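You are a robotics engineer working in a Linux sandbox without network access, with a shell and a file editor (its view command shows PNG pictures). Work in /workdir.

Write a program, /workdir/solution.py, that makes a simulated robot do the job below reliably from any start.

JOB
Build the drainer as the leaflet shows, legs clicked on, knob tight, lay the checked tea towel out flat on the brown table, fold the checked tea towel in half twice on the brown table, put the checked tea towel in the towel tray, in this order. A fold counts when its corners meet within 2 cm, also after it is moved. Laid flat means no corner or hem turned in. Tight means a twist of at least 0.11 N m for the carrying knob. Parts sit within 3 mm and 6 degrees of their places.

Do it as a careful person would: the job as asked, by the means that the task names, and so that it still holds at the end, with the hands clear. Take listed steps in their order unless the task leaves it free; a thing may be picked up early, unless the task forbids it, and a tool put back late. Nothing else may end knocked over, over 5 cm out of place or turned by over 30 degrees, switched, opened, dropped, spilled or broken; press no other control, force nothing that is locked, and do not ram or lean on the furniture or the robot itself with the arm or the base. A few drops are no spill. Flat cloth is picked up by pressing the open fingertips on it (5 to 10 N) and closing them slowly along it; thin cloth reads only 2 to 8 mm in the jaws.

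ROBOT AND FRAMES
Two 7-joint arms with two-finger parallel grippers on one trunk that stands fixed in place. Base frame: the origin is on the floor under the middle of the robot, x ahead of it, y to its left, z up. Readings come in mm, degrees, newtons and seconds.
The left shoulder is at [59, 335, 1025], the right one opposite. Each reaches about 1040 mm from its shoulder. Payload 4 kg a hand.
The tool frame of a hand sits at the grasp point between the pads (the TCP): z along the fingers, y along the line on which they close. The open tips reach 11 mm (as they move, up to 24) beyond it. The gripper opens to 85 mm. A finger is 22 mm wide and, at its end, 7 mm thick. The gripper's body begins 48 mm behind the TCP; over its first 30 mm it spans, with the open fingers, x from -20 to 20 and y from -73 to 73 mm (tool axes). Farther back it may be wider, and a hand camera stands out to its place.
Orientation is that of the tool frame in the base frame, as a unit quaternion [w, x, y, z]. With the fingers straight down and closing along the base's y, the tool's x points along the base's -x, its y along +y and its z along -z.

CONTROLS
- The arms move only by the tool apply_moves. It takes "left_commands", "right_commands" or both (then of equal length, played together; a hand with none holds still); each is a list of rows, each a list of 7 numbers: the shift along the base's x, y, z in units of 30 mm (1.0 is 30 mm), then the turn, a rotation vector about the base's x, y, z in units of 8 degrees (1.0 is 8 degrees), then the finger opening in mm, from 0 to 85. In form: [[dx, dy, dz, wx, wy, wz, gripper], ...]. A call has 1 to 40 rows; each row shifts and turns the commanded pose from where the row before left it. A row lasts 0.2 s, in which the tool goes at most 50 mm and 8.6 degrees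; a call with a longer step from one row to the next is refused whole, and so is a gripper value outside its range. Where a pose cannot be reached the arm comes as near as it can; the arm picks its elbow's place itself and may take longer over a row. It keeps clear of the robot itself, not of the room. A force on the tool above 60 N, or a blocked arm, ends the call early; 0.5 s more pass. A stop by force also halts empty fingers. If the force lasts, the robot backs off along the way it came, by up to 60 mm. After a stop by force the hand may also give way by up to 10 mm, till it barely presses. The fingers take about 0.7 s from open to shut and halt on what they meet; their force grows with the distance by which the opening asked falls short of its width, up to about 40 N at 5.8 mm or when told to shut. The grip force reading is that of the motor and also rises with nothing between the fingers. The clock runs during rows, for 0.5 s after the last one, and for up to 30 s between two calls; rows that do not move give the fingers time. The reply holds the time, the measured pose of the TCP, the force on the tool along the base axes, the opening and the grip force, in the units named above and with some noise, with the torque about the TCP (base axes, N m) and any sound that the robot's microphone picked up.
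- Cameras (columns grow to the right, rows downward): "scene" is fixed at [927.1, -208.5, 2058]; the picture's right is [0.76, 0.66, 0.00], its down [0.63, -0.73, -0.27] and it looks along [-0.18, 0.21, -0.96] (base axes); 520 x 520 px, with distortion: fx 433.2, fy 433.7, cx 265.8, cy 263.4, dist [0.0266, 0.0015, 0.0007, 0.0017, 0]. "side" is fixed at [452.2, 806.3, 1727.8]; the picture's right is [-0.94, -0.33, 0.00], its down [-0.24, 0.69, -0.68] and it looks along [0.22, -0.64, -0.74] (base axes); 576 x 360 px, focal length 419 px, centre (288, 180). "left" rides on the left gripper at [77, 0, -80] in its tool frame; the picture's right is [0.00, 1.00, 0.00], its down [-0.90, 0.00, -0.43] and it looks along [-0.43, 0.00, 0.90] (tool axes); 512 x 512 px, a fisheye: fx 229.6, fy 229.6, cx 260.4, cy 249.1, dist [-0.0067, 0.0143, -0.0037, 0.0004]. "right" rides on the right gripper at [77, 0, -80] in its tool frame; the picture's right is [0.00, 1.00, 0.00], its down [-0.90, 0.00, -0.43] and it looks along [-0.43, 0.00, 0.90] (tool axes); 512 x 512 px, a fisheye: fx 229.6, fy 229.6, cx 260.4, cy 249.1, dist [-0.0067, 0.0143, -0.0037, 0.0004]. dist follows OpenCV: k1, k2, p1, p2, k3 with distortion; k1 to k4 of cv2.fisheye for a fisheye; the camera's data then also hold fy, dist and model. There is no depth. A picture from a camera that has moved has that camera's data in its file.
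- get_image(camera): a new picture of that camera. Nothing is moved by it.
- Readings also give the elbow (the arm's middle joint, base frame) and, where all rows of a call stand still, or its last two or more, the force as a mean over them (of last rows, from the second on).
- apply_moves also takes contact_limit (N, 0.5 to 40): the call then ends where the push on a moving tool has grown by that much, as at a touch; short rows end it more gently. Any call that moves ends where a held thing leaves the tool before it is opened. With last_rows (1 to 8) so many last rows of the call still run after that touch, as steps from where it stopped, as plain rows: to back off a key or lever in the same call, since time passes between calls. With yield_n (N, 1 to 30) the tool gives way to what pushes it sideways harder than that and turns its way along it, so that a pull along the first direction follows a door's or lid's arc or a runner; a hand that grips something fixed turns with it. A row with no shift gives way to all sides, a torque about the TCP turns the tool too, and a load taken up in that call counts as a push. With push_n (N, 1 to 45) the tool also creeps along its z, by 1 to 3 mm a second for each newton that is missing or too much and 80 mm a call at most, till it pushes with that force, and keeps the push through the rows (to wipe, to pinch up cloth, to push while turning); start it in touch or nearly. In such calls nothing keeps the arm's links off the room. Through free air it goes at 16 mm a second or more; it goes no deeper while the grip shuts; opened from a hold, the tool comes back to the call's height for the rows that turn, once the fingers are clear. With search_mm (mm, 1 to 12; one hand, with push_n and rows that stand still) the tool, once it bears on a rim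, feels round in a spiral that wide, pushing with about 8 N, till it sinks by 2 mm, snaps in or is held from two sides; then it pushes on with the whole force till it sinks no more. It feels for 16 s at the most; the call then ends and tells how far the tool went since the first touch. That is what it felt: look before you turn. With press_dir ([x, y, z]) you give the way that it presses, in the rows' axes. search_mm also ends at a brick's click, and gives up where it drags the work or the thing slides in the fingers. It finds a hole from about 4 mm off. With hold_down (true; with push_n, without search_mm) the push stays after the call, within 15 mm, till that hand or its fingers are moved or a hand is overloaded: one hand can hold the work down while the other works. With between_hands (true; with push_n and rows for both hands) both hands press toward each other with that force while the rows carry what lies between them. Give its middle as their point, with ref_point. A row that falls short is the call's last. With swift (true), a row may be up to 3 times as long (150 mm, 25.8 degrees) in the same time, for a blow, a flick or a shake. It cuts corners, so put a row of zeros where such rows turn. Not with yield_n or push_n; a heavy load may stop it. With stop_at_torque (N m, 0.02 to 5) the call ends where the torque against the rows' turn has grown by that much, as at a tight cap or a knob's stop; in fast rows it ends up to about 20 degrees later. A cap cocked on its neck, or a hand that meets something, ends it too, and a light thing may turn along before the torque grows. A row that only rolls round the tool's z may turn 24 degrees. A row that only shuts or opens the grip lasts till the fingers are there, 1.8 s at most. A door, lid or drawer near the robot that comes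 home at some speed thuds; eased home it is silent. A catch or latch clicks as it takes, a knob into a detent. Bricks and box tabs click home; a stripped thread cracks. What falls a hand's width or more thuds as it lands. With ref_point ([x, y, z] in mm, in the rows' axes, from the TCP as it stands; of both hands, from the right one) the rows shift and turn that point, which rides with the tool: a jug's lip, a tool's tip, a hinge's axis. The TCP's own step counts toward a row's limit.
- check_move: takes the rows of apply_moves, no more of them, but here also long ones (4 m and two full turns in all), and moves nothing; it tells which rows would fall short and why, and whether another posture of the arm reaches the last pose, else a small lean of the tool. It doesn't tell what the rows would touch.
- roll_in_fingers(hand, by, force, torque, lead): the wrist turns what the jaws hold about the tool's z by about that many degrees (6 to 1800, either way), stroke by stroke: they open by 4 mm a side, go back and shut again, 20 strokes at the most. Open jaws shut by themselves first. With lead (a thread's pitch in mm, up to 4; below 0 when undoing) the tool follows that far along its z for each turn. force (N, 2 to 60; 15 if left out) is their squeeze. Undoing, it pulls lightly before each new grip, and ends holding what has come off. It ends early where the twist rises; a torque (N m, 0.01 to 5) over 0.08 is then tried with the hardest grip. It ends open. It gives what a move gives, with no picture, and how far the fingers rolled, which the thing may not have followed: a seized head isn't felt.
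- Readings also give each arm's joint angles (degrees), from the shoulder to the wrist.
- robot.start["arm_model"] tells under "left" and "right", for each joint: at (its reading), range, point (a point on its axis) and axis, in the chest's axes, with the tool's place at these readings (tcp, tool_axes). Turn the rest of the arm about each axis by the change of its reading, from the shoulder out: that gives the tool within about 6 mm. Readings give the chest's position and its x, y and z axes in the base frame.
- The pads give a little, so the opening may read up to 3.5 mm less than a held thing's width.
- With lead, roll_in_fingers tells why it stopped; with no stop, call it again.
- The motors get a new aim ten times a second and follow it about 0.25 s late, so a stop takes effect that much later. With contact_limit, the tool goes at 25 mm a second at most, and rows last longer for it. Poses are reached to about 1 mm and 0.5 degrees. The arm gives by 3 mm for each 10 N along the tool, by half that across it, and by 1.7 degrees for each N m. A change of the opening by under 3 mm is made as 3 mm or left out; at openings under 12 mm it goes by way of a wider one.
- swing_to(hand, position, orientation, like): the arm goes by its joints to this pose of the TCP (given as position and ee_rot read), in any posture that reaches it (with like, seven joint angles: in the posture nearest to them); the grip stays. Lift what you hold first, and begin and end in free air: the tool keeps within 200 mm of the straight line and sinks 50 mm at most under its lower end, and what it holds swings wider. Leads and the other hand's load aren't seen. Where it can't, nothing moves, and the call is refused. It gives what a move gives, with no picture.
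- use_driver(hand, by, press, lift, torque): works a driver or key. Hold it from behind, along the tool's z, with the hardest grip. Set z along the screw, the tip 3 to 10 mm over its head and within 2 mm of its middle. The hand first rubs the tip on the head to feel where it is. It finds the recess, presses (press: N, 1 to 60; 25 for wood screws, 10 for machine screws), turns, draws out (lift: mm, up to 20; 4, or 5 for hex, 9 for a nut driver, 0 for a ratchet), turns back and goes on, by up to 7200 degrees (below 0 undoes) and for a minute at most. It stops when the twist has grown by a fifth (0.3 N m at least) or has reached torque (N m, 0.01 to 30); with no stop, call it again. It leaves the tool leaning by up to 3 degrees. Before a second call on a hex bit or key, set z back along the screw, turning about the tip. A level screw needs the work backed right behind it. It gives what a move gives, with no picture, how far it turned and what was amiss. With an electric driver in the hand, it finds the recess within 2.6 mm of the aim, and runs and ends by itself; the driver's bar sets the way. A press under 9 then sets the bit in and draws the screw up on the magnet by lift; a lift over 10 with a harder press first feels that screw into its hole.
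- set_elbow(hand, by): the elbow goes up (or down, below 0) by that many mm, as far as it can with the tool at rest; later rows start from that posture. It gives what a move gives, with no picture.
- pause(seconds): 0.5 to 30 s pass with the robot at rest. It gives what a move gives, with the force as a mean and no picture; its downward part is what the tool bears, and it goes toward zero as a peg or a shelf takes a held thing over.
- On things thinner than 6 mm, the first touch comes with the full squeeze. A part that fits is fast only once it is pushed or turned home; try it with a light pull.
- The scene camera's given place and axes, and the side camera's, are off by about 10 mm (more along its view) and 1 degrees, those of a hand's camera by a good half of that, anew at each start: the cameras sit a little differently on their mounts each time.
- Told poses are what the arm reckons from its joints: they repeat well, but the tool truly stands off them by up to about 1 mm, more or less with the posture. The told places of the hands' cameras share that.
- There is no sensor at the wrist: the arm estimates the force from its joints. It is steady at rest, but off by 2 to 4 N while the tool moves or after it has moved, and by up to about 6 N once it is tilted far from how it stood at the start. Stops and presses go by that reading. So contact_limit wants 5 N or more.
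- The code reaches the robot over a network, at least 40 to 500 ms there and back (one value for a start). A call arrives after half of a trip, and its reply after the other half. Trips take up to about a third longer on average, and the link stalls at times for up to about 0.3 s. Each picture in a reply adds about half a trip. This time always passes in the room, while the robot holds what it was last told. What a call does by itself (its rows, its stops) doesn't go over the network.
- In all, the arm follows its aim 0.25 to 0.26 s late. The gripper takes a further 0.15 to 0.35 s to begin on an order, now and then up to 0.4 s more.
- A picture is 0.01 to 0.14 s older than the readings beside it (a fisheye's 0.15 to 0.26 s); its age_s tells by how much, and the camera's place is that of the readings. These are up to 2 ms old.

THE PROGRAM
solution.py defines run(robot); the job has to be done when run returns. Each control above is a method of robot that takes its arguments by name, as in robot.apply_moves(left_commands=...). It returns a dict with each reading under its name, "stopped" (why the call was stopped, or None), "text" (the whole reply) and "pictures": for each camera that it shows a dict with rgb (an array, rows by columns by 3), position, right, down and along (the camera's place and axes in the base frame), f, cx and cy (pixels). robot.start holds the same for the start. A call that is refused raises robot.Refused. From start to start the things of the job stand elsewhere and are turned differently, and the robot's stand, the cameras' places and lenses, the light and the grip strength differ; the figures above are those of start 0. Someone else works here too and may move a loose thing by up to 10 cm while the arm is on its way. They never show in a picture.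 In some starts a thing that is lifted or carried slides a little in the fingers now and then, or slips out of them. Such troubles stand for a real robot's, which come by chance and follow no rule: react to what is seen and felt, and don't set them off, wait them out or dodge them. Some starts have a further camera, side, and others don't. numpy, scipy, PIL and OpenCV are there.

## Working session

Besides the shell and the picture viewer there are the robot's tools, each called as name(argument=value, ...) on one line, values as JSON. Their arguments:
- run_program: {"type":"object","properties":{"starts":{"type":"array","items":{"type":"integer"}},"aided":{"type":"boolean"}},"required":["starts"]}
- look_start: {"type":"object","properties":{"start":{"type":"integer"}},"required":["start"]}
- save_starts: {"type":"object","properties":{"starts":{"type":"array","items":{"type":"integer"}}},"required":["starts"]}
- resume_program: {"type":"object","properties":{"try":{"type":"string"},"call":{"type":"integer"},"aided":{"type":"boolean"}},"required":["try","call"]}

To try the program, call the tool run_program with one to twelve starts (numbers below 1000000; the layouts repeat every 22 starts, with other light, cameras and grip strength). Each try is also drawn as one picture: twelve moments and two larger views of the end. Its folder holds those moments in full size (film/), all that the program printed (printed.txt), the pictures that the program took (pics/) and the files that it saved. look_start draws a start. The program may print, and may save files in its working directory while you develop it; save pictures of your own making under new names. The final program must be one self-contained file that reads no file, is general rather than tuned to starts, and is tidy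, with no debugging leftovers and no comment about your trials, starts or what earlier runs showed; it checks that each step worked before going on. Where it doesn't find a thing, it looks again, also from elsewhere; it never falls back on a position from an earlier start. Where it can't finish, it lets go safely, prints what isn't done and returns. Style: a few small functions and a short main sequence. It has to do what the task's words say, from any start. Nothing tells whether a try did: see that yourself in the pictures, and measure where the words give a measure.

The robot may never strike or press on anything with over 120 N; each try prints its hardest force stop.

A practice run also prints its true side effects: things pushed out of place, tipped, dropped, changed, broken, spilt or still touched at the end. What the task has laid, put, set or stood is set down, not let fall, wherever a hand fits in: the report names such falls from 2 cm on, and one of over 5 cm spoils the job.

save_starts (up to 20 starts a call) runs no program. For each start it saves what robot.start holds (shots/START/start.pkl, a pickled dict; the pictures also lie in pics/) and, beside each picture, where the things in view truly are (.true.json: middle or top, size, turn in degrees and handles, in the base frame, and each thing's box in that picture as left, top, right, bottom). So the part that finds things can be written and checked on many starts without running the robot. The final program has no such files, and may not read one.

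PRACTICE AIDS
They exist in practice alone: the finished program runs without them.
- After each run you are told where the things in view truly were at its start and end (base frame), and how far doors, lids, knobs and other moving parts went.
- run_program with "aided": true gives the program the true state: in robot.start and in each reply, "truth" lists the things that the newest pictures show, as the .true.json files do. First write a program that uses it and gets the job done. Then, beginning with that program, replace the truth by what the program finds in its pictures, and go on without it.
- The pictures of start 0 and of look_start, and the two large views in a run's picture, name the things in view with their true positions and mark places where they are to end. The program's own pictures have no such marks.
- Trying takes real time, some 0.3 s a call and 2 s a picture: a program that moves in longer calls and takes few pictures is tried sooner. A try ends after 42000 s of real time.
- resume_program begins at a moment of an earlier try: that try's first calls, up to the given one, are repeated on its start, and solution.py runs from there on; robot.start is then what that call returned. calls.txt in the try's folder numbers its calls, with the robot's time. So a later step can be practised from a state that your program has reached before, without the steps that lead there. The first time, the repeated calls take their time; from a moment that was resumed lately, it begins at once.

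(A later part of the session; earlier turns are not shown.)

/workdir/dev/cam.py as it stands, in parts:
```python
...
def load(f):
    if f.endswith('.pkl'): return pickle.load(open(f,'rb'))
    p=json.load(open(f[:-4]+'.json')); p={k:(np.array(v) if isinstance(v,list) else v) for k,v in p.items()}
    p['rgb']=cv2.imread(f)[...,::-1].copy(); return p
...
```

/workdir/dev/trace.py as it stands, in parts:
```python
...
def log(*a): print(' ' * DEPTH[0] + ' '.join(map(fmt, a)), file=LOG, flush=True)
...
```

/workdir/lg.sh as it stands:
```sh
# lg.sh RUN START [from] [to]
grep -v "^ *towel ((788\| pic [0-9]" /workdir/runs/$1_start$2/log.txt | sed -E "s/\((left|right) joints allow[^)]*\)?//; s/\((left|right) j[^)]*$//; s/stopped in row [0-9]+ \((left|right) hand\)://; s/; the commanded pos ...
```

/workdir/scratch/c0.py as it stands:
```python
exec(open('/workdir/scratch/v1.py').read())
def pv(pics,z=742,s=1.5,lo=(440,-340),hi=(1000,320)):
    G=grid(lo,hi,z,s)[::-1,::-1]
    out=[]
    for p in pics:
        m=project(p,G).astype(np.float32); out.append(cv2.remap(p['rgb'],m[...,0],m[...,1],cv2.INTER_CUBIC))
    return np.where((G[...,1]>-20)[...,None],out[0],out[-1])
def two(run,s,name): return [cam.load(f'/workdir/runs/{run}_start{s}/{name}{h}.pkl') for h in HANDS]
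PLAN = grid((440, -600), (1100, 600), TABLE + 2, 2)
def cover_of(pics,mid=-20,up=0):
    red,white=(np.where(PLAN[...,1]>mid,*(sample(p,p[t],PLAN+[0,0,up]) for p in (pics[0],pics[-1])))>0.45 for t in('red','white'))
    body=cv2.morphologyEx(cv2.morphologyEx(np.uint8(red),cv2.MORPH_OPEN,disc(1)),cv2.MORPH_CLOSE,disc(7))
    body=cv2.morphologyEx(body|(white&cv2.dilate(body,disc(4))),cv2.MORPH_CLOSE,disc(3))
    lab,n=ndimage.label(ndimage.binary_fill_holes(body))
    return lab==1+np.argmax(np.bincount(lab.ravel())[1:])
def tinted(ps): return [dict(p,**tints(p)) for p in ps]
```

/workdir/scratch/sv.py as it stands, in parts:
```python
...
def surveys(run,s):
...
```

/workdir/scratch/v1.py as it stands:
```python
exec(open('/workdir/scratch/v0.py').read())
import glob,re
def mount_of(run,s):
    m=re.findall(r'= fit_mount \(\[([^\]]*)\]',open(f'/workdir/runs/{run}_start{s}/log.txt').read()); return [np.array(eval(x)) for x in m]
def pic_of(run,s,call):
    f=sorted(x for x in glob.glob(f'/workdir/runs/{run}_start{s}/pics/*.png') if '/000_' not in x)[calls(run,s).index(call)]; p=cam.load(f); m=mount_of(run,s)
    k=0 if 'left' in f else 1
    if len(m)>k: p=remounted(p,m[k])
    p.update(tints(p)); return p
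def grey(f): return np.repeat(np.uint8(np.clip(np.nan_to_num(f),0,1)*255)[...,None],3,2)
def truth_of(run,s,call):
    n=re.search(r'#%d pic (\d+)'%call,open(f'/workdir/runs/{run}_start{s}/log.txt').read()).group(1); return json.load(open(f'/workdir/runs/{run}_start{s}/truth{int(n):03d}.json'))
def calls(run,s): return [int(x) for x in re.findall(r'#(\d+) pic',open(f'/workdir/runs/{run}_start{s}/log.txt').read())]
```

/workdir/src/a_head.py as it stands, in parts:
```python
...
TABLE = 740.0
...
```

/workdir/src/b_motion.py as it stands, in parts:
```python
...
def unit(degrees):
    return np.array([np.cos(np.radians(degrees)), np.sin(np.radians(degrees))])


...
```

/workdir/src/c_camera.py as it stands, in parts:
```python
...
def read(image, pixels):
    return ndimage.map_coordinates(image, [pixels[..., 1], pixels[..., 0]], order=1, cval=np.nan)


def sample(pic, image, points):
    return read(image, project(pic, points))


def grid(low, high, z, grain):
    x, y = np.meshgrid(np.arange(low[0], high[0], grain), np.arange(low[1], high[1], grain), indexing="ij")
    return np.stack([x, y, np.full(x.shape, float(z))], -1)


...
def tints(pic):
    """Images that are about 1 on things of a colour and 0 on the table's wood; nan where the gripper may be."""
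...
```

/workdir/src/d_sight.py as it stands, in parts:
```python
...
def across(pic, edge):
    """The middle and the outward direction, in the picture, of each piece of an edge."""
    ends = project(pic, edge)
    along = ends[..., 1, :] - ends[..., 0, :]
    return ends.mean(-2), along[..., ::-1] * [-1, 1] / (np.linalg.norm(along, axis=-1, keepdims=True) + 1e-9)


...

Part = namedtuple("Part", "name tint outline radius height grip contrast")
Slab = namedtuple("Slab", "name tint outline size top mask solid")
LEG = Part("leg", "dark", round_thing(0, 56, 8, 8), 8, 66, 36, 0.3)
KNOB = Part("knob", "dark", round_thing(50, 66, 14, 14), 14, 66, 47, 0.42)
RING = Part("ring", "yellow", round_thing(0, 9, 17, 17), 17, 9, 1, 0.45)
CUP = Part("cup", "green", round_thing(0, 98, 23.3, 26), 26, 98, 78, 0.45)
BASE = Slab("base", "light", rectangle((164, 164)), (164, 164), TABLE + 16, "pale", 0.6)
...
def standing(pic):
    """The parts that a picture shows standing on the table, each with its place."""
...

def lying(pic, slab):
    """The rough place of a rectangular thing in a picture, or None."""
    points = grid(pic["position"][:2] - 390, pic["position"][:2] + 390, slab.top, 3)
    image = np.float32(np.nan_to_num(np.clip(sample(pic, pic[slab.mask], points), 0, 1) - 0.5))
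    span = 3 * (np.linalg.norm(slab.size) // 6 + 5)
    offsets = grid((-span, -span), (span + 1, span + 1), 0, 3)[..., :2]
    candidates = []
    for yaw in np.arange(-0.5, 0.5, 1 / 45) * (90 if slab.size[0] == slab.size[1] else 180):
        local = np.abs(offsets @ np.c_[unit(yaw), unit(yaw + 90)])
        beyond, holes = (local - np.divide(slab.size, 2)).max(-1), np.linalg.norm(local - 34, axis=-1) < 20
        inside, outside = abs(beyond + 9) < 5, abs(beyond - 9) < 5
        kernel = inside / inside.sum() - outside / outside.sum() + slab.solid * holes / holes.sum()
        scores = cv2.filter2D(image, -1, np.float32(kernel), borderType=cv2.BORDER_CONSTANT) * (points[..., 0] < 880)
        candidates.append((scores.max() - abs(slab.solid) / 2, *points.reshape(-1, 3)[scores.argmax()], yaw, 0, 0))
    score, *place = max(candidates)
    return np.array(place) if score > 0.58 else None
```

View /workdir/v/m.png

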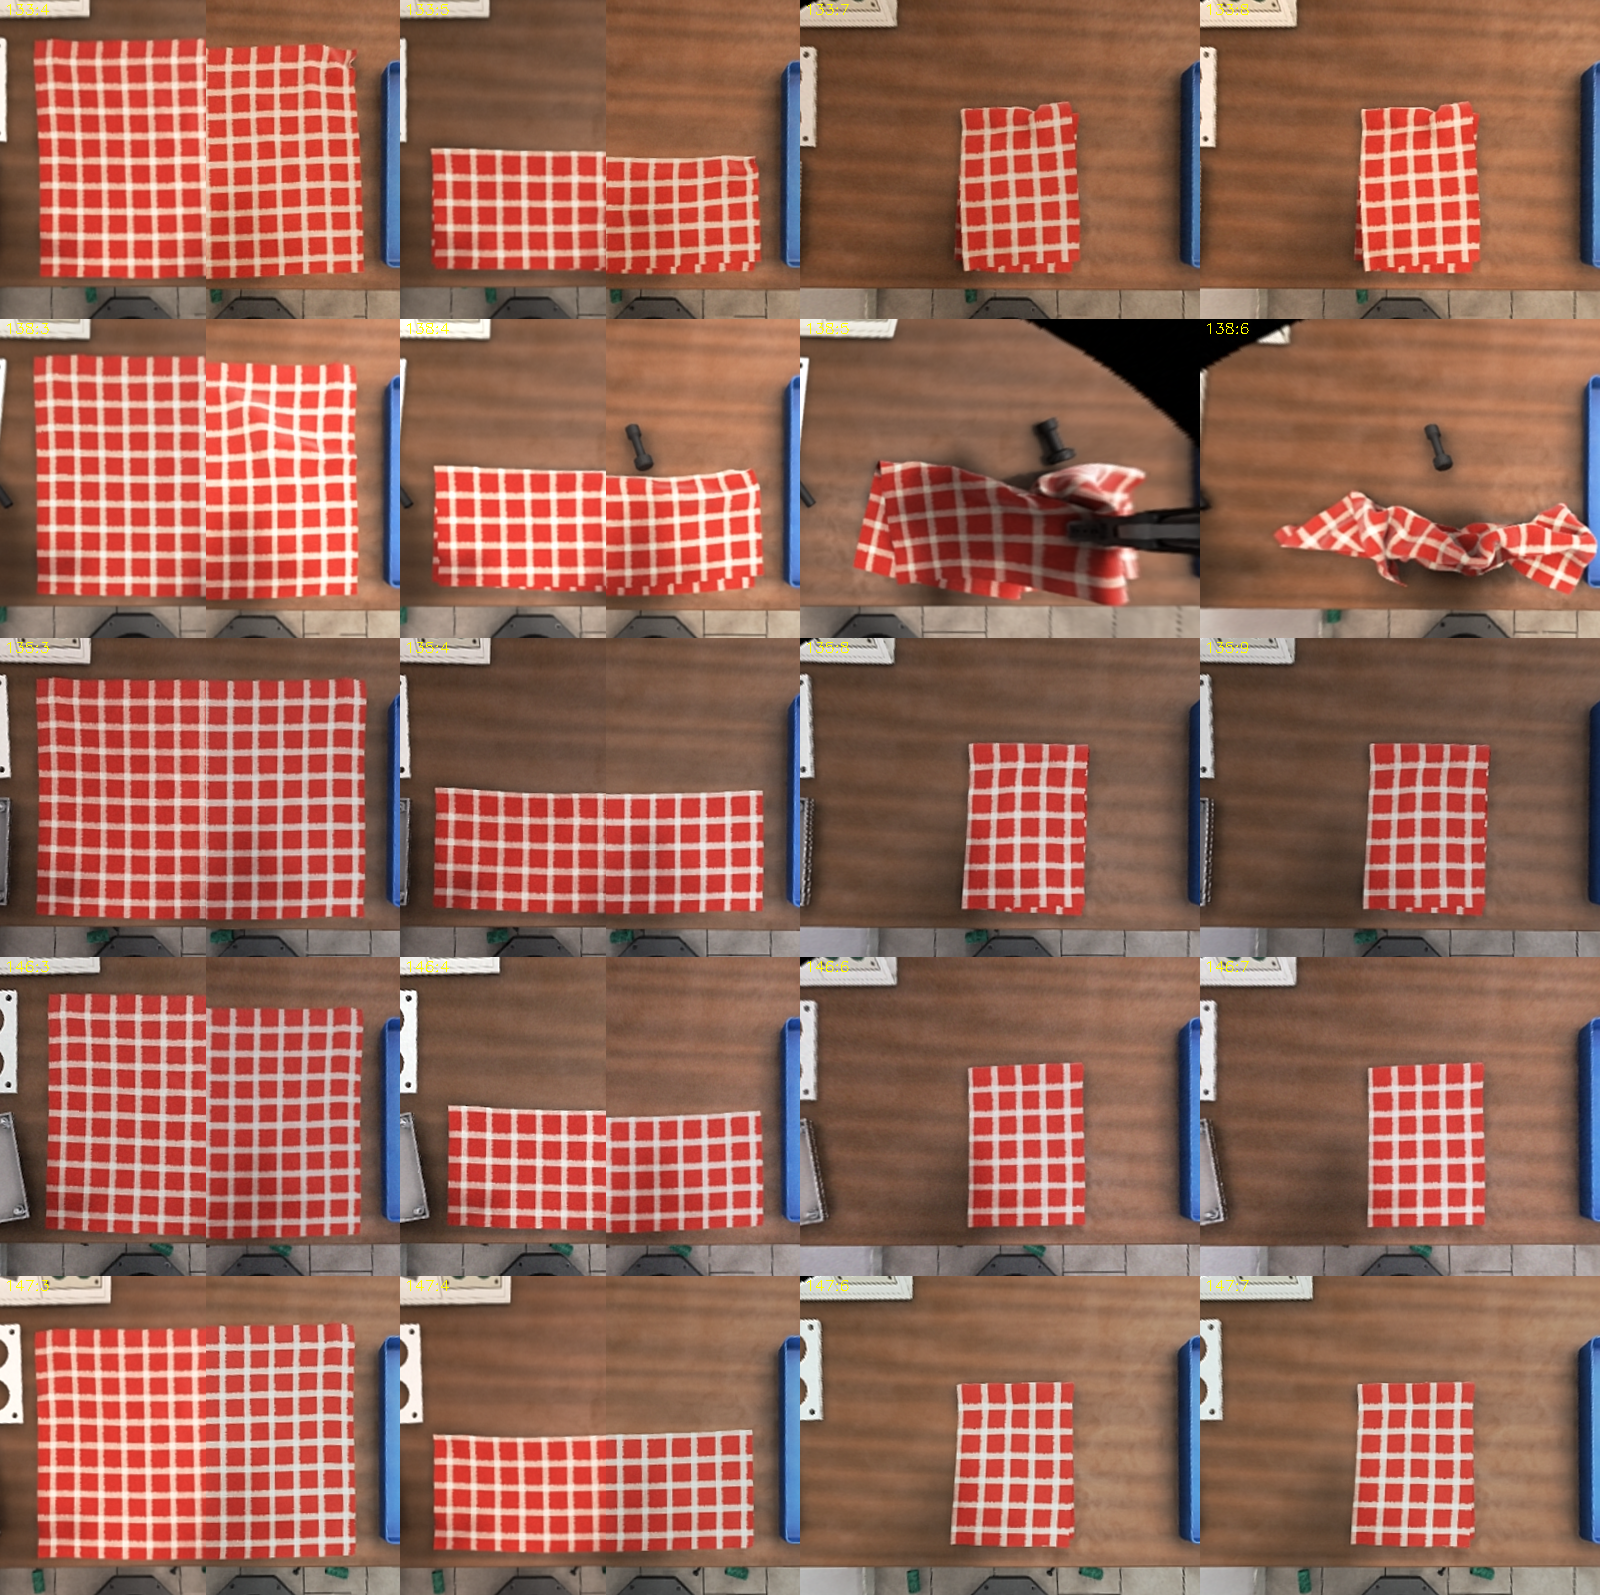

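```bash
cd /workdir/scratch && cat > a5.py <<'E'
exec(open('/workdir/scratch/sv.py').read().split("if __name__")[0])
ims=[]
for s,ns in ((133,(10,11)),(135,(13,14)),(146,(9,10)),(147,(9,10))):
    S=surveys('021',s)
    ims.append(np.vstack([pv(S[n][-1:],z=750,s=1,lo=(500,-600),hi=(900,-220)) for n in ns]))
cv2.imwrite('/workdir/v/m.png',np.hstack(ims)[...,::-1])
E
python3 a5.py; cd ..; sh lg.sh 021 146 | sed -n '/> put_in_tray/,$p' | cut -c1-210; ls runs/021_start146/film
```

```text
> put_in_tray
 #150 286s l [515.1,401,1019.4] w 84.7/0 F [0.2,-0.8,-0.5]
 > shove  -20 [594.4,-20] 0 (6,20,4) 6
  #151 287s r [551.3,-19.4,1019.2] w 85.1/0 F [-0.5,0.7,-0.3]
  TRUE survey ((532,-141,745),(536,-143,743),(539,-144,741),(531,-146,746)) top 757 open 0.25 gaps (4,8,3,5,6,9)
  > press_and_slide  {right:[657.5,-50.5,746,-180]} {right:[594.4,-20,740,-180]}
   #155 291s r [657.8,-50,782.9] w 85.1/0 F [0,0.4,1.1]
   #156 293s r [657.9,-49.6,760.2] w 85.1/0 F [0.2,0.4,0.8] {contact_limit:8}
   #157 297s r [597.5,-20.4,753.7] w 86.1/2 F [2.7,-0.5,9] {push_n:10,press_dir:(0,0,-1)}
   #158 298s r [594.1,-20.2,816.6] w 85.1/0 F [0.2,1.5,0.3]
  #159 299s r [550.4,-19.9,1019.9] w 85.1/0 F [0.9,0.6,0.8]
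  TRUE survey ((473,-113,736),(478,-115,736),(482,-117,735),(472,-118,738)) top 757 open 0.26 gaps (5,9,4,5,7,10)
 < shove [[722,70],[474,66],[470,-112],[726,-114]]
 > grip_overhang   -84.00
  #163 309s r [490.7,-84.3,745.4] w 85.1/0 F [0.1,-1.8,0.7]
  #164 311s r [467.1,-84.3,750.8] w 4.0/35 F [2.4,-2.1,3.3]
 TRUE grip_overhang ((470,-113,751),(474,-114,745),(476,-114,740),(469,-117,753)) top 757 open 0.25 gaps (7,12,5,4,9,15)
 #166 318s r [836.9,-483.1,1106.5] w 4.0/35 F [-0.6,-1.5,-0.2]
 #167 320s r [836.6,-483.9,1106.4] w 4.0/34 F [-1,-1.7,0]
 TRUE hang ((839,-514,1104),(838,-514,1097),(840,-516,1094),(839,-517,1107)) top 1107 open 0.09 gaps (7,10,4,4,10,13)
 #169 324s r [584.7,-485.7,780.8] w 4.0/35 F [1.3,-0.2,3.3]
 #170 326s r [584.7,-485.6,779.7] w 26.0/0 F [0.2,0.3,2.2]
 #171 327s r [584.2,-486,850.3] w 26.0/0 F [-0.5,-1.3,1.3]
 > shove  -420.47 [698.7,-420.5] 0.43 (20,18,6) 10
  #172 330s r [550.3,-421.1,1019.5] w 85.1/0 F [-0.7,-0.6,1.9]
  TRUE survey ((563,-512,750),(565,-513,747),(567,-517,745),(564,-516,751)) top 774 open 0.22 gaps (3,8,4,4,5,6)
  > press_and_slide  {right:[696,-449.5,750,-181.5]} {right:[698.7,-420.5,740,-178.5]}
   #176 334s r [696.3,-449.9,785.7] w 85.1/0 F [-0.3,1,1.2]
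   #177 336s r [695.9,-449.3,763.6] w 85.1/0 F [0.1,0.5,1.4] {contact_limit:8}
   #178 339s r [701.1,-423.8,758.2] w 86.8/3 F [-0.3,-2.1,10.5] {push_n:10,press_dir:(0,0,-1)}
   #179 340s r [699.3,-421.3,822.3] w 85.1/0 F [0.6,1.2,0.8]   the held thing left the tool
  #180 343s r [551.5,-420,1018.3] w 85.1/0 F [-0.6,0.3,1.3]
  TRUE survey ((570,-492,749),(572,-494,746),(574,-497,745),(571,-496,750)) top 770 open 0.22 gaps (4,7,3,4,4,5)
 < shove [[822,-318],[576,-382],[576,-496],[824,-502]]
00_0s.png
01_28s.png
02_63s.png
03_87s.png
04_118s.png
05_140s.png
06_177s.png
07_200s.png
08_249s.png
09_285s.png
10_332s.png
11_344s.png
```

View /workdir/v/m.png

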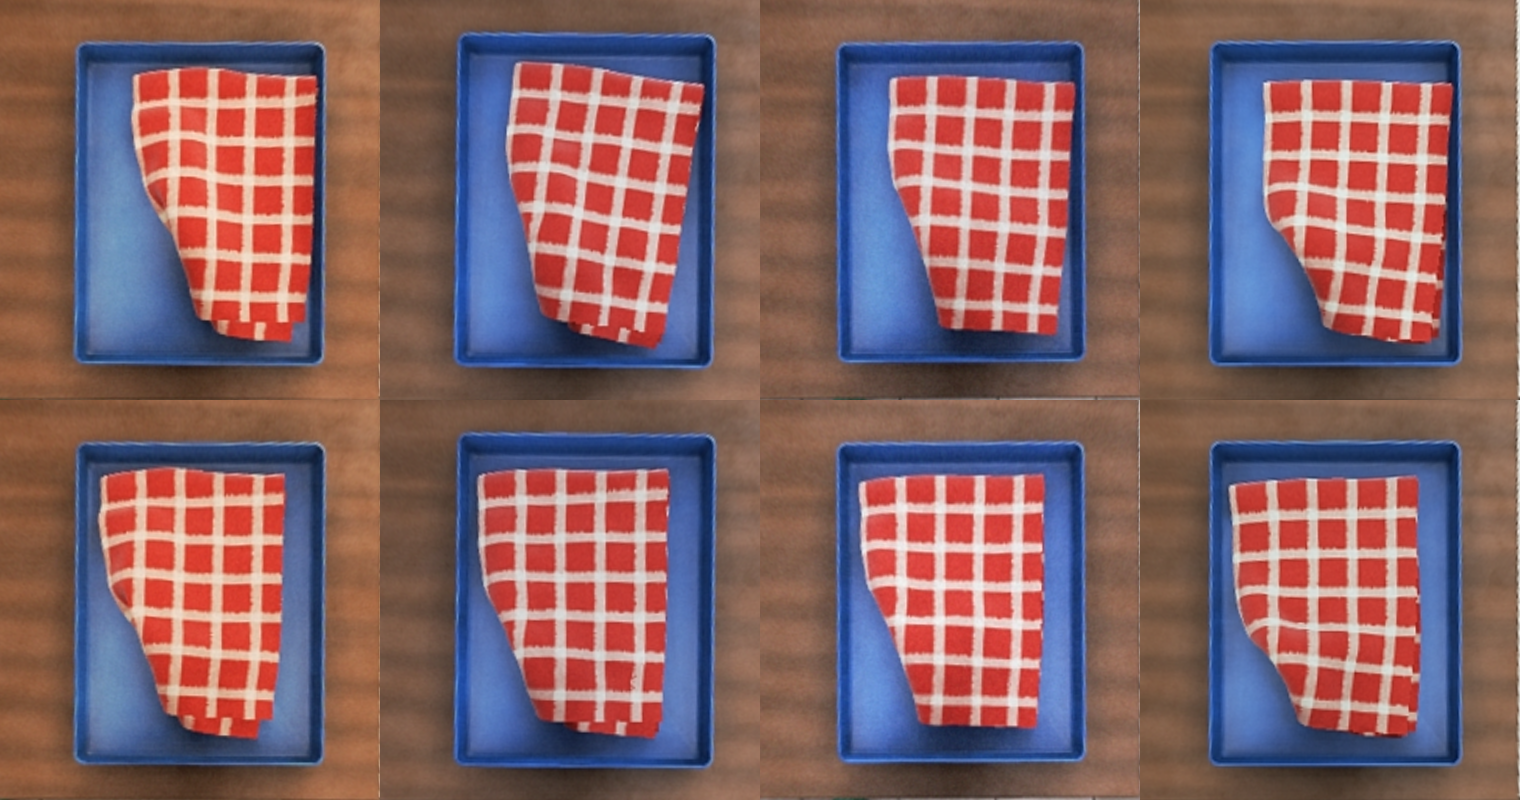

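```bash
cd /workdir && for s in 133 135 137 146 147 148; do echo "== $s"; sh lg.sh 021 $s | awk '/> fold_across/{f=1} /> put_in_tray|> lay_flat/{if(f)exit} f' | grep -E "TRUE|middle_line|push_n|FORCED" | sed -E 's/^ +//; s/ gaps.*//; s/ F .*//' | tail -9; done; ls runs | tr '\n' ' '
```

```text
== 133
= middle_line ([522,-3.7],[708,-3.3],0.11)
#145 294s r [687.7,-2.1,766.7] w 4.0/37
TRUE gather ((548,243,741),(542,-246,741),(560,-254,749),(541,237,741)) top 771 open 0.48
#152 311s r [617.5,-3.8,766.6] w 6.3/5
TRUE gather ((546,217,741),(540,-215,741),(555,-218,751),(539,207,743)) top 800 open 0.41
TRUE survey ((539,164,741),(537,-163,741),(548,-163,751),(532,153,743)) top 890 open 0.31
TRUE hang ((426,-104,787),(444,-86,788),(462,-80,799),(430,-124,814)) top 1054 open 0.06
TRUE survey ((526,-127,742),(529,-115,742),(543,-116,741),(544,-140,741)) top 771 open 0.27
== 135
TRUE survey ((548,240,741),(538,-265,741),(534,-268,749),(543,237,742)) top 750 open 0.51
= middle_line ([541.9,-16.4],[727.8,-20.8],-1.35)
#164 332s r [706.7,-18.7,766.1] w 8.2/5
TRUE gather ((561,232,741),(557,-258,741),(553,-261,750),(556,229,742)) top 767 open 0.48
#171 347s r [636.3,-17,766.4] w 3.7/36
TRUE gather ((566,208,741),(553,-232,741),(550,-232,751),(560,196,743)) top 787 open 0.42
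TRUE survey ((558,149,741),(547,-181,741),(543,-181,751),(552,135,743)) top 885 open 0.33
TRUE hang ((426,-87,785),(443,-99,789),(446,-100,791),(430,-87,799)) top 1054 open 0.06
TRUE survey ((521,-135,744),(528,-130,743),(528,-137,741),(535,-139,746)) top 760 open 0.26
== 137
= middle_line ([519.9,1.2],[705.9,-1],-0.68)
#249 490s r [686.6,0.3,766.1] w 6.8/8
TRUE gather ((544,249,741),(549,-248,741),(545,-249,748),(541,248,742)) top 765 open 0.48
#256 507s r [616.2,0.1,765.9] w 8.8/6
TRUE gather ((546,222,741),(547,-220,741),(543,-221,748),(542,214,742)) top 789 open 0.42
TRUE survey ((542,162,741),(541,-169,741),(537,-169,748),(538,153,743)) top 885 open 0.32
TRUE hang ((441,-85,783),(455,-91,786),(449,-104,791),(436,-81,796)) top 1053 open 0.06
TRUE survey ((528,-135,747),(529,-133,745),(531,-136,741),(540,-141,746)) top 761 open 0.25
== 146
= middle_line ([518,-13.2],[704,-12.8],0.11)
#125 248s r [684.7,-11,766.3] w 7.6/5
TRUE gather ((552,235,742),(547,-261,741),(545,-262,743),(547,234,743)) top 768 open 0.48
#132 261s r [614.2,-12.4,766.2] w 4.0/35
TRUE gather ((548,201,742),(545,-226,741),(544,-226,743),(543,200,743)) top 798 open 0.41
TRUE survey ((538,139,741),(541,-164,741),(539,-164,743),(533,137,743)) top 895 open 0.29
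TRUE hang ((461,-102,799),(478,-93,801),(488,-101,805),(454,-111,801)) top 1062 open 0.06
TRUE survey ((532,-141,745),(536,-143,743),(539,-144,741),(531,-146,746)) top 757 open 0.25
== 147
= middle_line ([520,-3],[706.1,-1.2],0.56)
#137 280s r [686.2,0.1,766.2] w 7.6/5
TRUE gather ((545,245,741),(553,-249,741),(549,-249,742),(542,246,748)) top 765 open 0.48
#144 293s r [615.4,0.3,766.1] w 3.6/42
TRUE gather ((546,209,741),(551,-215,741),(547,-215,742),(542,210,748)) top 804 open 0.41
TRUE survey ((543,148,741),(546,-153,741),(542,-153,742),(539,148,748)) top 896 open 0.29
TRUE hang ((450,-68,796),(458,-89,799),(456,-99,804),(448,-80,799)) top 1058 open 0.07
TRUE survey ((531,-120,744),(543,-133,743),(543,-133,741),(530,-124,751)) top 758 open 0.26
== 148
TRUE survey ((547,261,741),(544,-249,741),(545,-255,746),(547,253,746)) top 752 open 0.51
= middle_line ([542,3],[727.9,0.1],-0.90)
#173 342s r [706.4,2.2,765.8] w 7.2/7
TRUE gather ((560,252,741),(557,-239,741),(559,-245,746),(559,244,746)) top 766 open 0.48
#180 359s r [637.9,3.3,765.2] w 6.5/6
TRUE gather ((569,221,741),(557,-207,741),(558,-213,746),(567,213,745)) top 803 open 0.41
TRUE survey ((579,167,741),(564,-152,741),(565,-157,746),(578,158,745)) top 902 open 0.3
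TRUE hang ((449,-60,778),(456,-59,782),(456,-64,790),(436,-55,784)) top 1060 open 0.06
TRUE survey ((512,-86,742),(513,-86,741),(530,-99,741),(513,-82,748)) top 784 open 0.24
003_start0 004_start0 005_start0 006_start0 007_start0 008_start1 008_start2 008_start3 008_start4 008_start5 008_start6 009_start1 009_start10 009_start11 009_start13 009_start15 009_start16 009_start2 009_start3 009_start5 009_start6 010_start0 010_start1 010_start13 010_start14 010_start15 010_start16 010_start19 010_start2 010_start3 010_start5 010_start6 011_start0 011_start1 011_start13 011_start14 011_start15 011_start16 011_start19 011_start2 011_start3 011_start5 011_start6 012_start0 013_start19 014_start19 015_start19 016_start19 017_start19 018_start19 019_start19 020_start100 020_start101 020_start102 020_start103 020_start104 020_start105 020_start106 020_start107 020_start108 020_start109 020_start110 020_start111 021_start132 021_start133 021_start134 021_start135 021_start136 021_start137 021_start138 021_start145 021_start146 021_start147 021_start148 021_start151 
```

```bash
cd /workdir && python3 - <<'E'
p='src/d_sight.py'; s=open(p).read()
i=s.index('def lying(')
s=s[:i]+'''def scan(pic, tint, z, span, grain, yaws, kernel):
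    """The score and the place of the best match, on a level plane, of a kernel made from offsets along and across."""
    points = grid(pic["position"][:2] - 130 * grain, pic["position"][:2] + 130 * grain, z, grain)
    image = np.float32(np.nan_to_num(np.clip(sample(pic, pic[tint], points), 0, 1) - 0.5))
    offsets = grid((-span, -span), (span + 1, span + 1), 0, grain)[..., :2]
    matches = []
    for yaw in yaws:
        weights = np.float32(kernel(offsets @ unit(yaw), offsets @ unit(yaw + 90)))
        scores = cv2.filter2D(image, -1, weights, borderType=cv2.BORDER_CONSTANT) * (points[..., 0] < 880)
        matches.append((scores.max(), *points.reshape(-1, 3)[scores.argmax()], yaw, 0, 0))
    score, *place = max(matches)
    return score, np.array(place)


def averaging(mask):
    return mask / mask.sum()


def lying(pic, slab):
    """The rough place of a rectangular thing in a picture, or None."""
    def kernel(x, y):
        beyond = np.maximum(abs(x) - slab.size[0] / 2, abs(y) - slab.size[1] / 2)
        holes = np.hypot(abs(x) - 34, abs(y) - 34) < 20
        return averaging(abs(beyond + 9) < 5) - averaging(abs(beyond - 9) < 5) + slab.solid * averaging(holes)

    yaws = np.arange(-45, 45, 2) if slab.size[0] == slab.size[1] else np.arange(-90, 90, 3)
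    score, place = scan(pic, slab.mask, slab.top, 3 * (np.hypot(*slab.size) // 6 + 5), 3, yaws, kernel)
    return place if score - abs(slab.solid) / 2 > 0.58 else None


def fallen(pic, part):
    """The score and the place of the likeliest part on its side: its middle, and the bearing of its top."""
    def kernel(x, y):
        beyond = np.maximum(abs(x) - part.height / 2, abs(y) - np.interp(x + part.height / 2, *part.profile))
        return averaging(abs(beyond + 3.5) < 3) - averaging(abs(beyond - 4) < 3)

    return scan(pic, part.tint, TABLE + part.radius, 66, 1.5, np.arange(0, 360, 5), kernel)
'''
s=s.replace('"name tint outline radius height grip contrast"','"name tint outline radius height grip contrast profile"')
s=s.replace('8, 66, 36, 0.3)','8, 66, 36, 0.3, ((55, 56), (8, 4)))').replace('14, 66, 47, 0.42)','14, 66, 47, 0.42, ((10, 11, 49, 50), (10.5, 6.5, 6.5, 14)))').replace('17, 9, 1, 0.45)','17, 9, 1, 0.45, None)').replace('26, 98, 78, 0.45)','26, 98, 78, 0.45, ((0, 98), (22.8, 26.5)))')
open(p,'w').write(s)
E
cat > scratch/a6.py <<'E'
exec(open('/workdir/scratch/c0.py').read())
import sys
NM={'cup':'cutlery cup','leg':'drainer leg','knob':'carrying knob'}
def show(run,s,cs,parts):
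    ims=[]
    for c in cs:
        p=pic_of(run,s,c); T=truth_of(run,s,c)
        for part in parts:
            t0=time.time(); sc,pl=fallen(p,part); dt=time.time()-t0
            tt=[(t['centre'],t['yaw'],t['tilt']) for t in T if t['name']==NM[part.name] and t['tilt']>30]
            print(s,c,part.name,'%.2f'%sc,np.round(pl[[0,1,3]]),'d%d'%np.linalg.norm(pl[:2]-p['position'][:2]),tt,[int(np.linalg.norm(np.array(t[0][:2])-p['position'][:2])) for t in tt],'%.2fs'%dt,[(k.name,np.int32(q[:2]).tolist()) for k,q in standing(p)])
        ims.append(p['rgb'][:300])
    return ims
cs=[c for c in calls('020',101) if c>290]
ims=show('020',101,cs,[CUP])
while len(ims)%4: ims.append(ims[0]*0)
cv2.imwrite('/workdir/v/m.png',np.vstack([np.hstack(ims[i:i+4]) for i in range(0,len(ims),4)])[...,::-1])
E
cd scratch; python3 a6.py; python3 - <<'E'
import json,glob
for s in (132,133,134,135,136,137,138,145,146,147,148,151):
    T=json.load(open(f'/workdir/runs/021_start{s}/truth001.json'))
    print(s,[(t['name'],t['centre'],t['tilt']) for t in T if t['name'] in('cutlery cup','drainer leg','carrying knob','marker ring') and t['centre'][2]>700])
E
```

```text
101 296 cup 0.79 [620. 151.  80.] d21 [([621.0, 152.0, 766.0], 168.0, 90)] [19] 0.38s [('cup', [588, 413]), ('cup', [660, 416]), ('knob', [625, 416]), ('leg', [564, 290]), ('leg', [555, 308]), ('leg', [573, 361])]
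101 299 cup 0.47 [618. 143. 255.] d186 [([621.0, 152.0, 766.0], 168.0, 90)] [194] 0.25s [('cup', [618, 129])]
101 302 cup 0.76 [619. 149.  80.] d20 [([621.0, 152.0, 766.0], 168.0, 90)] [22] 0.24s [('cup', [661, 345]), ('knob', [682, 285]), ('leg', [561, 295]), ('leg', [554, 313]), ('leg', [702, 321])]
101 305 cup 0.65 [619. 152.  80.] d144 [([621.0, 152.0, 766.0], 168.0, 90)] [143] 0.24s [('knob', [702, 288])]
101 308 cup 0.74 [620. 152.  80.] d102 [([621.0, 152.0, 766.0], 168.0, 90)] [103] 0.24s [('cup', [615, 150]), ('knob', [678, 288]), ('leg', [558, 297]), ('leg', [620, 300]), ('leg', [558, 318])]
101 311 cup 0.77 [620. 151.  80.] d4 [([621.0, 152.0, 766.0], 168.0, 90)] [3] 0.24s [('cup', [660, 417]), ('cup', [589, 413]), ('knob', [624, 424]), ('knob', [680, 283]), ('leg', [563, 292]), ('leg', [555, 310]), ('leg', [702, 318])]
101 314 cup 0.18 [512. -42. 225.] d186 [([621.0, 152.0, 766.0], 168.0, 90)] [346] 0.37s [('knob', [806, -299])]
101 317 cup 0.62 [621. 153.  80.] d198 [([621.0, 152.0, 766.0], 168.0, 90)] [199] 0.40s [('leg', [683, 458])]
101 320 cup 0.26 [655. 362.  75.] d123 [([621.0, 152.0, 766.0], 168.0, 90)] [333] 0.25s [('cup', [663, 328]), ('leg', [567, 314]), ('leg', [599, 285]), ('leg', [553, 284])]
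132 [('cutlery cup', [549.0, 145.0, 766.0], 90)]
133 [('cutlery cup', [574.0, 178.0, 766.0], 90)]
134 []
135 []
136 []
137 []
138 [('cutlery cup', [614.0, 280.0, 766.0], 90), ('cutlery cup', [587.0, -223.0, 766.0], 90), ('drainer leg', [678.0, 312.0, 748.0], 90), ('carrying knob', [742.0, -122.0, 753.0], 86)]
145 []
146 []
147 [('cutlery cup', [673.0, 115.0, 789.0], 0), ('cutlery cup', [716.0, -141.0, 789.0], 0)]
148 []
151 []
```

View /workdir/v/m.png

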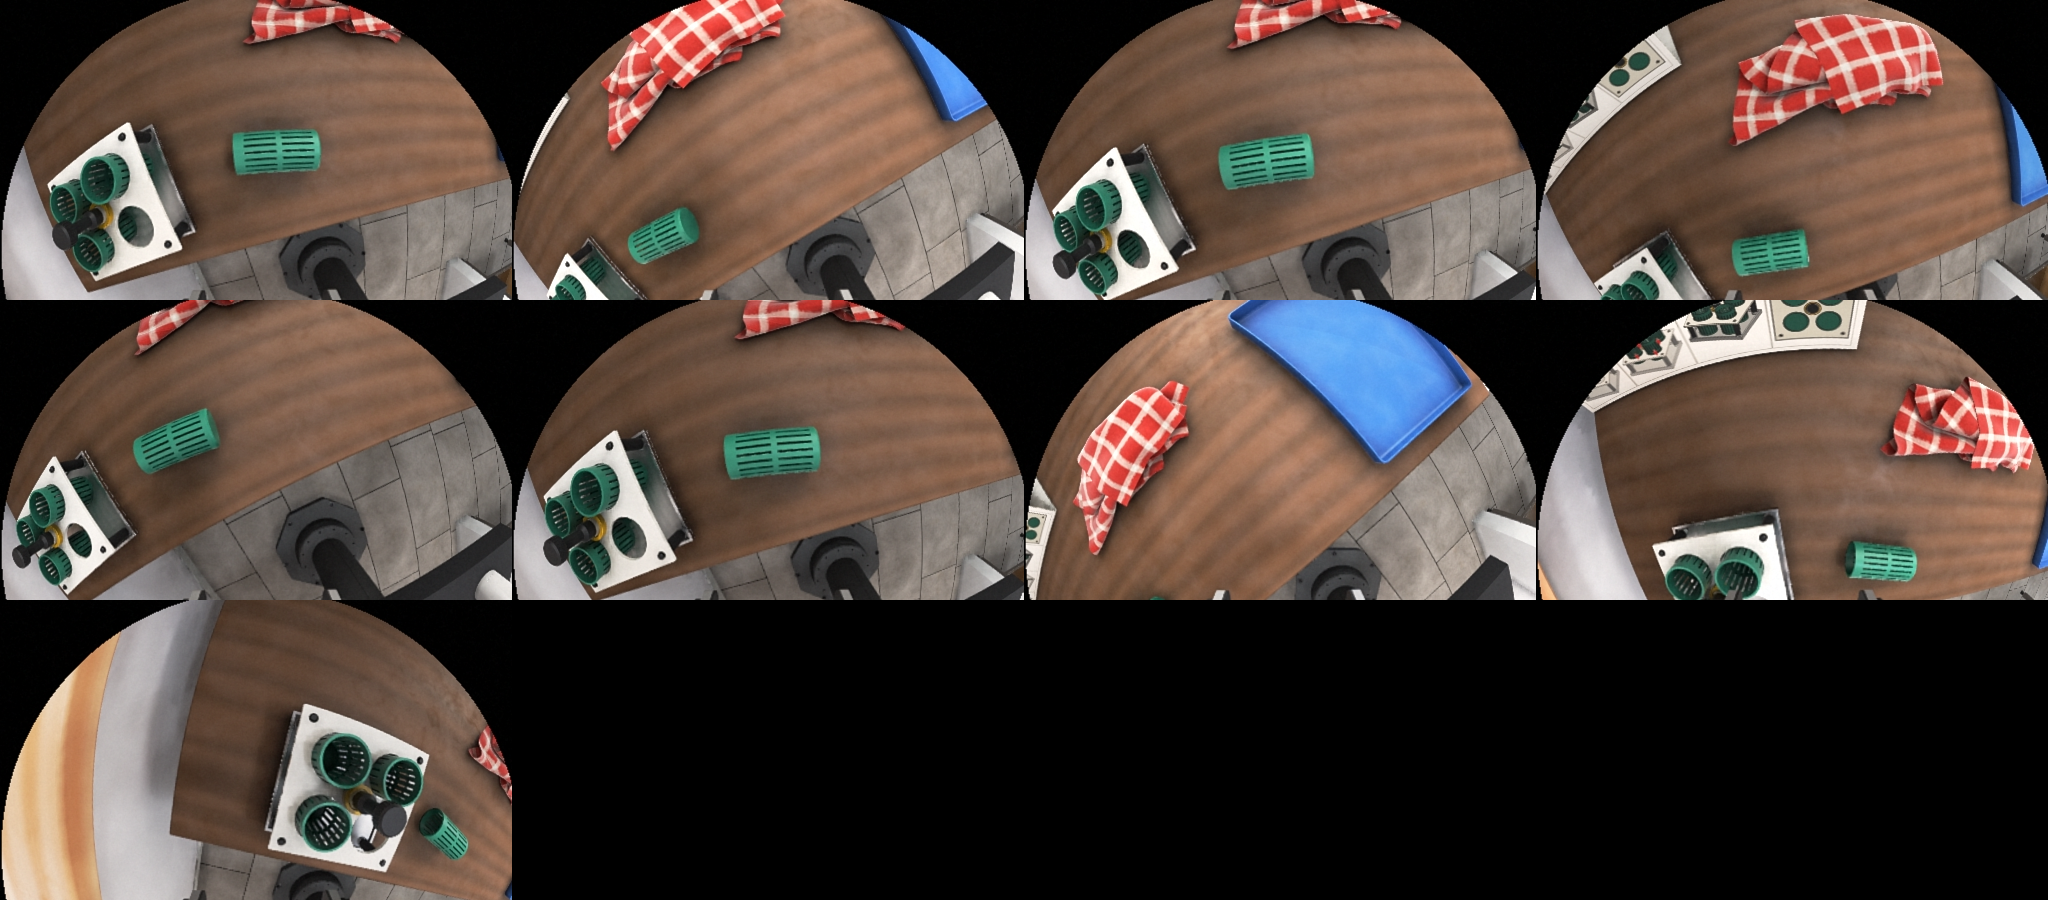

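```bash
cd /workdir/scratch && cat > a7.py <<'E'
exec(open('/workdir/scratch/a6.py').read().split('cs=[c for')[0])
if sys.argv[1]=='a':
    L=open('/workdir/runs/021_start138/log.txt').read()
    fs=sorted(x for x in glob.glob('/workdir/runs/021_start138/pics/*.png') if '/000_' not in x)
    for f in fs:
        if 'scene' in f: continue
        p=cam.load(f)
        for part,c in ((LEG,(678,312)),(KNOB,(742,-122)),(KNOB,(748,-70))):
            d=np.linalg.norm(p['position'][:2]-c)
            if d<170 and p['position'][2]>950:
                p.update(tints(p)); sc,pl=fallen(p,part); print(f[-13:],part.name,int(d),int(p['position'][2]),'%.2f'%sc,np.round(pl[[0,1,3]]))
    print([t for t in json.load(open('/workdir/runs/021_start138/truth004.json')) if t.get('tilt',0)>60 and t['centre'][2]>700])
else:
    for s in (100,103,106,111):
        cur=None;out=[]
        for l in open(f'/workdir/runs/020_start{s}/log.txt'):
            if m:=re.search(r'> find_part +(\w+)',l): cur={'leg':LEG,'cup':CUP,'knob':KNOB,'ring':None}[m[1]]
            if m:=re.search(r'#(\d+) pic',l): last=int(m[1])
            if '= standing' in l and cur:
                p=pic_of('020',s,last); sc,pl=fallen(p,cur); out.append('%s%.2f/%d'%(cur.name[0],sc,np.linalg.norm(pl[:2]-p['position'][:2])))
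        print(s,' '.join(out))
E
python3 a7.py a > /tmp/o1 & python3 a7.py b; wait; cat /tmp/o1
```

```text
100 l0.41/143 l0.42/133 l0.40/145 l0.39/157 l0.42/158 l0.39/149 l0.44/156 l0.38/216 l0.43/154 l0.39/91 l0.29/48 k0.38/177 k0.25/14 c0.48/146 c0.43/157 c0.48/147 c0.46/136 c0.42/145 c0.49/158 c0.42/145 c0.44/166 c0.26/203 c0.51/126 c0.31/10 c0.38/92 c0.30/13 c0.43/121 c0.28/16
103 l0.37/92 l0.27/164 l0.38/93 l0.34/180 l0.38/92 l0.38/103 l0.27/191 l0.29/49 k0.26/166 k0.28/155 k0.40/90 k0.28/174 c0.45/159 c0.45/195 c0.43/106 c0.40/172 c0.34/120 c0.36/111 c0.40/169 c0.29/193 c0.34/69 c0.31/22 c0.18/208 c0.44/157 c0.27/28 c0.17/208 c0.43/155 c0.27/32 c0.17/209 c0.43/156 c0.26/33 c0.18/206 c0.42/156 c0.25/35 c0.52/120 c0.32/21
106 l0.43/142 l0.46/185 l0.43/140 l0.38/166 l0.46/154 l0.47/148 l0.45/154 l0.45/186 l0.44/155 l0.39/97 k0.37/172 k0.25/25 c0.44/135 c0.45/119 c0.38/81 c0.40/130 c0.33/97 c0.30/94 c0.34/152 c0.36/153 c0.20/179 c0.49/126 c0.29/34 c0.36/85 c0.30/13
111 l0.38/118 l0.41/98 l0.38/122 l0.34/18 l0.38/124 l0.39/190 l0.37/117 l0.44/109 l0.38/91 l0.38/176 k0.36/116 k0.26/22 c0.44/153 c0.46/132 c0.46/108 c0.44/128 c0.44/141 c0.43/123 c0.44/142 c0.41/150 c0.44/141 c0.39/168 c0.17/227 c0.30/74 c0.26/8 c0.44/106 c0.31/24
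/026_left.png leg 41 1088 0.51 [680. 303.  35.]
/029_left.png leg 118 1018 0.45 [682. 302.  35.]
/033_left.png leg 142 973 0.43 [681. 297.  35.]
/036_left.png leg 66 1084 0.47 [687. 304.  35.]
/040_left.png leg 66 1082 0.48 [677. 309.  35.]
/044_left.png leg 115 973 0.47 [688. 311.  35.]
071_right.png knob 150 1111 0.48 [ 735. -138.  215.]
077_right.png knob 132 1111 0.52 [ 736. -136.  215.]
077_right.png knob 158 1111 0.52 [ 736. -136.  215.]
108_right.png knob 132 1111 0.29 [ 543. -315.  270.]
108_right.png knob 157 1111 0.29 [ 543. -315.  270.]
134_right.png knob 131 1111 0.29 [ 543. -316.  270.]
134_right.png knob 157 1111 0.29 [ 543. -316.  270.]
150_right.png knob 132 1111 0.56 [751. -74. 200.]
150_right.png knob 157 1111 0.56 [751. -74. 200.]
/169_left.png leg 68 1111 0.52 [689. 310.  35.]
/181_left.png leg 149 1108 0.54 [687. 312.  35.]
183_right.png knob 136 1108 0.59 [751. -75. 200.]
183_right.png knob 169 1108 0.59 [751. -75. 200.]
/201_left.png leg 68 1111 0.53 [687. 310.  35.]
211_right.png knob 151 1111 0.27 [456. -56.  70.]
211_right.png knob 137 1111 0.27 [456. -56.  70.]
217_right.png knob 131 1110 0.32 [453. -76. 260.]
217_right.png knob 157 1110 0.32 [453. -76. 260.]
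[{'name': 'drainer leg', 'centre': [682.0, 309.0, 748.0], 'size': [16.0, 16.0, 66.0], 'yaw': -54.0, 'tilt': 90, 'foot_top_z': [738.0, 757.0]}, {'name': 'carrying knob', 'centre': [739.0, -123.0, 753.0], 'size': [28.0, 28.0, 66.0], 'yaw': -47.0, 'tilt': 88, 'foot_top_z': [737.0, 770.0]}]
```

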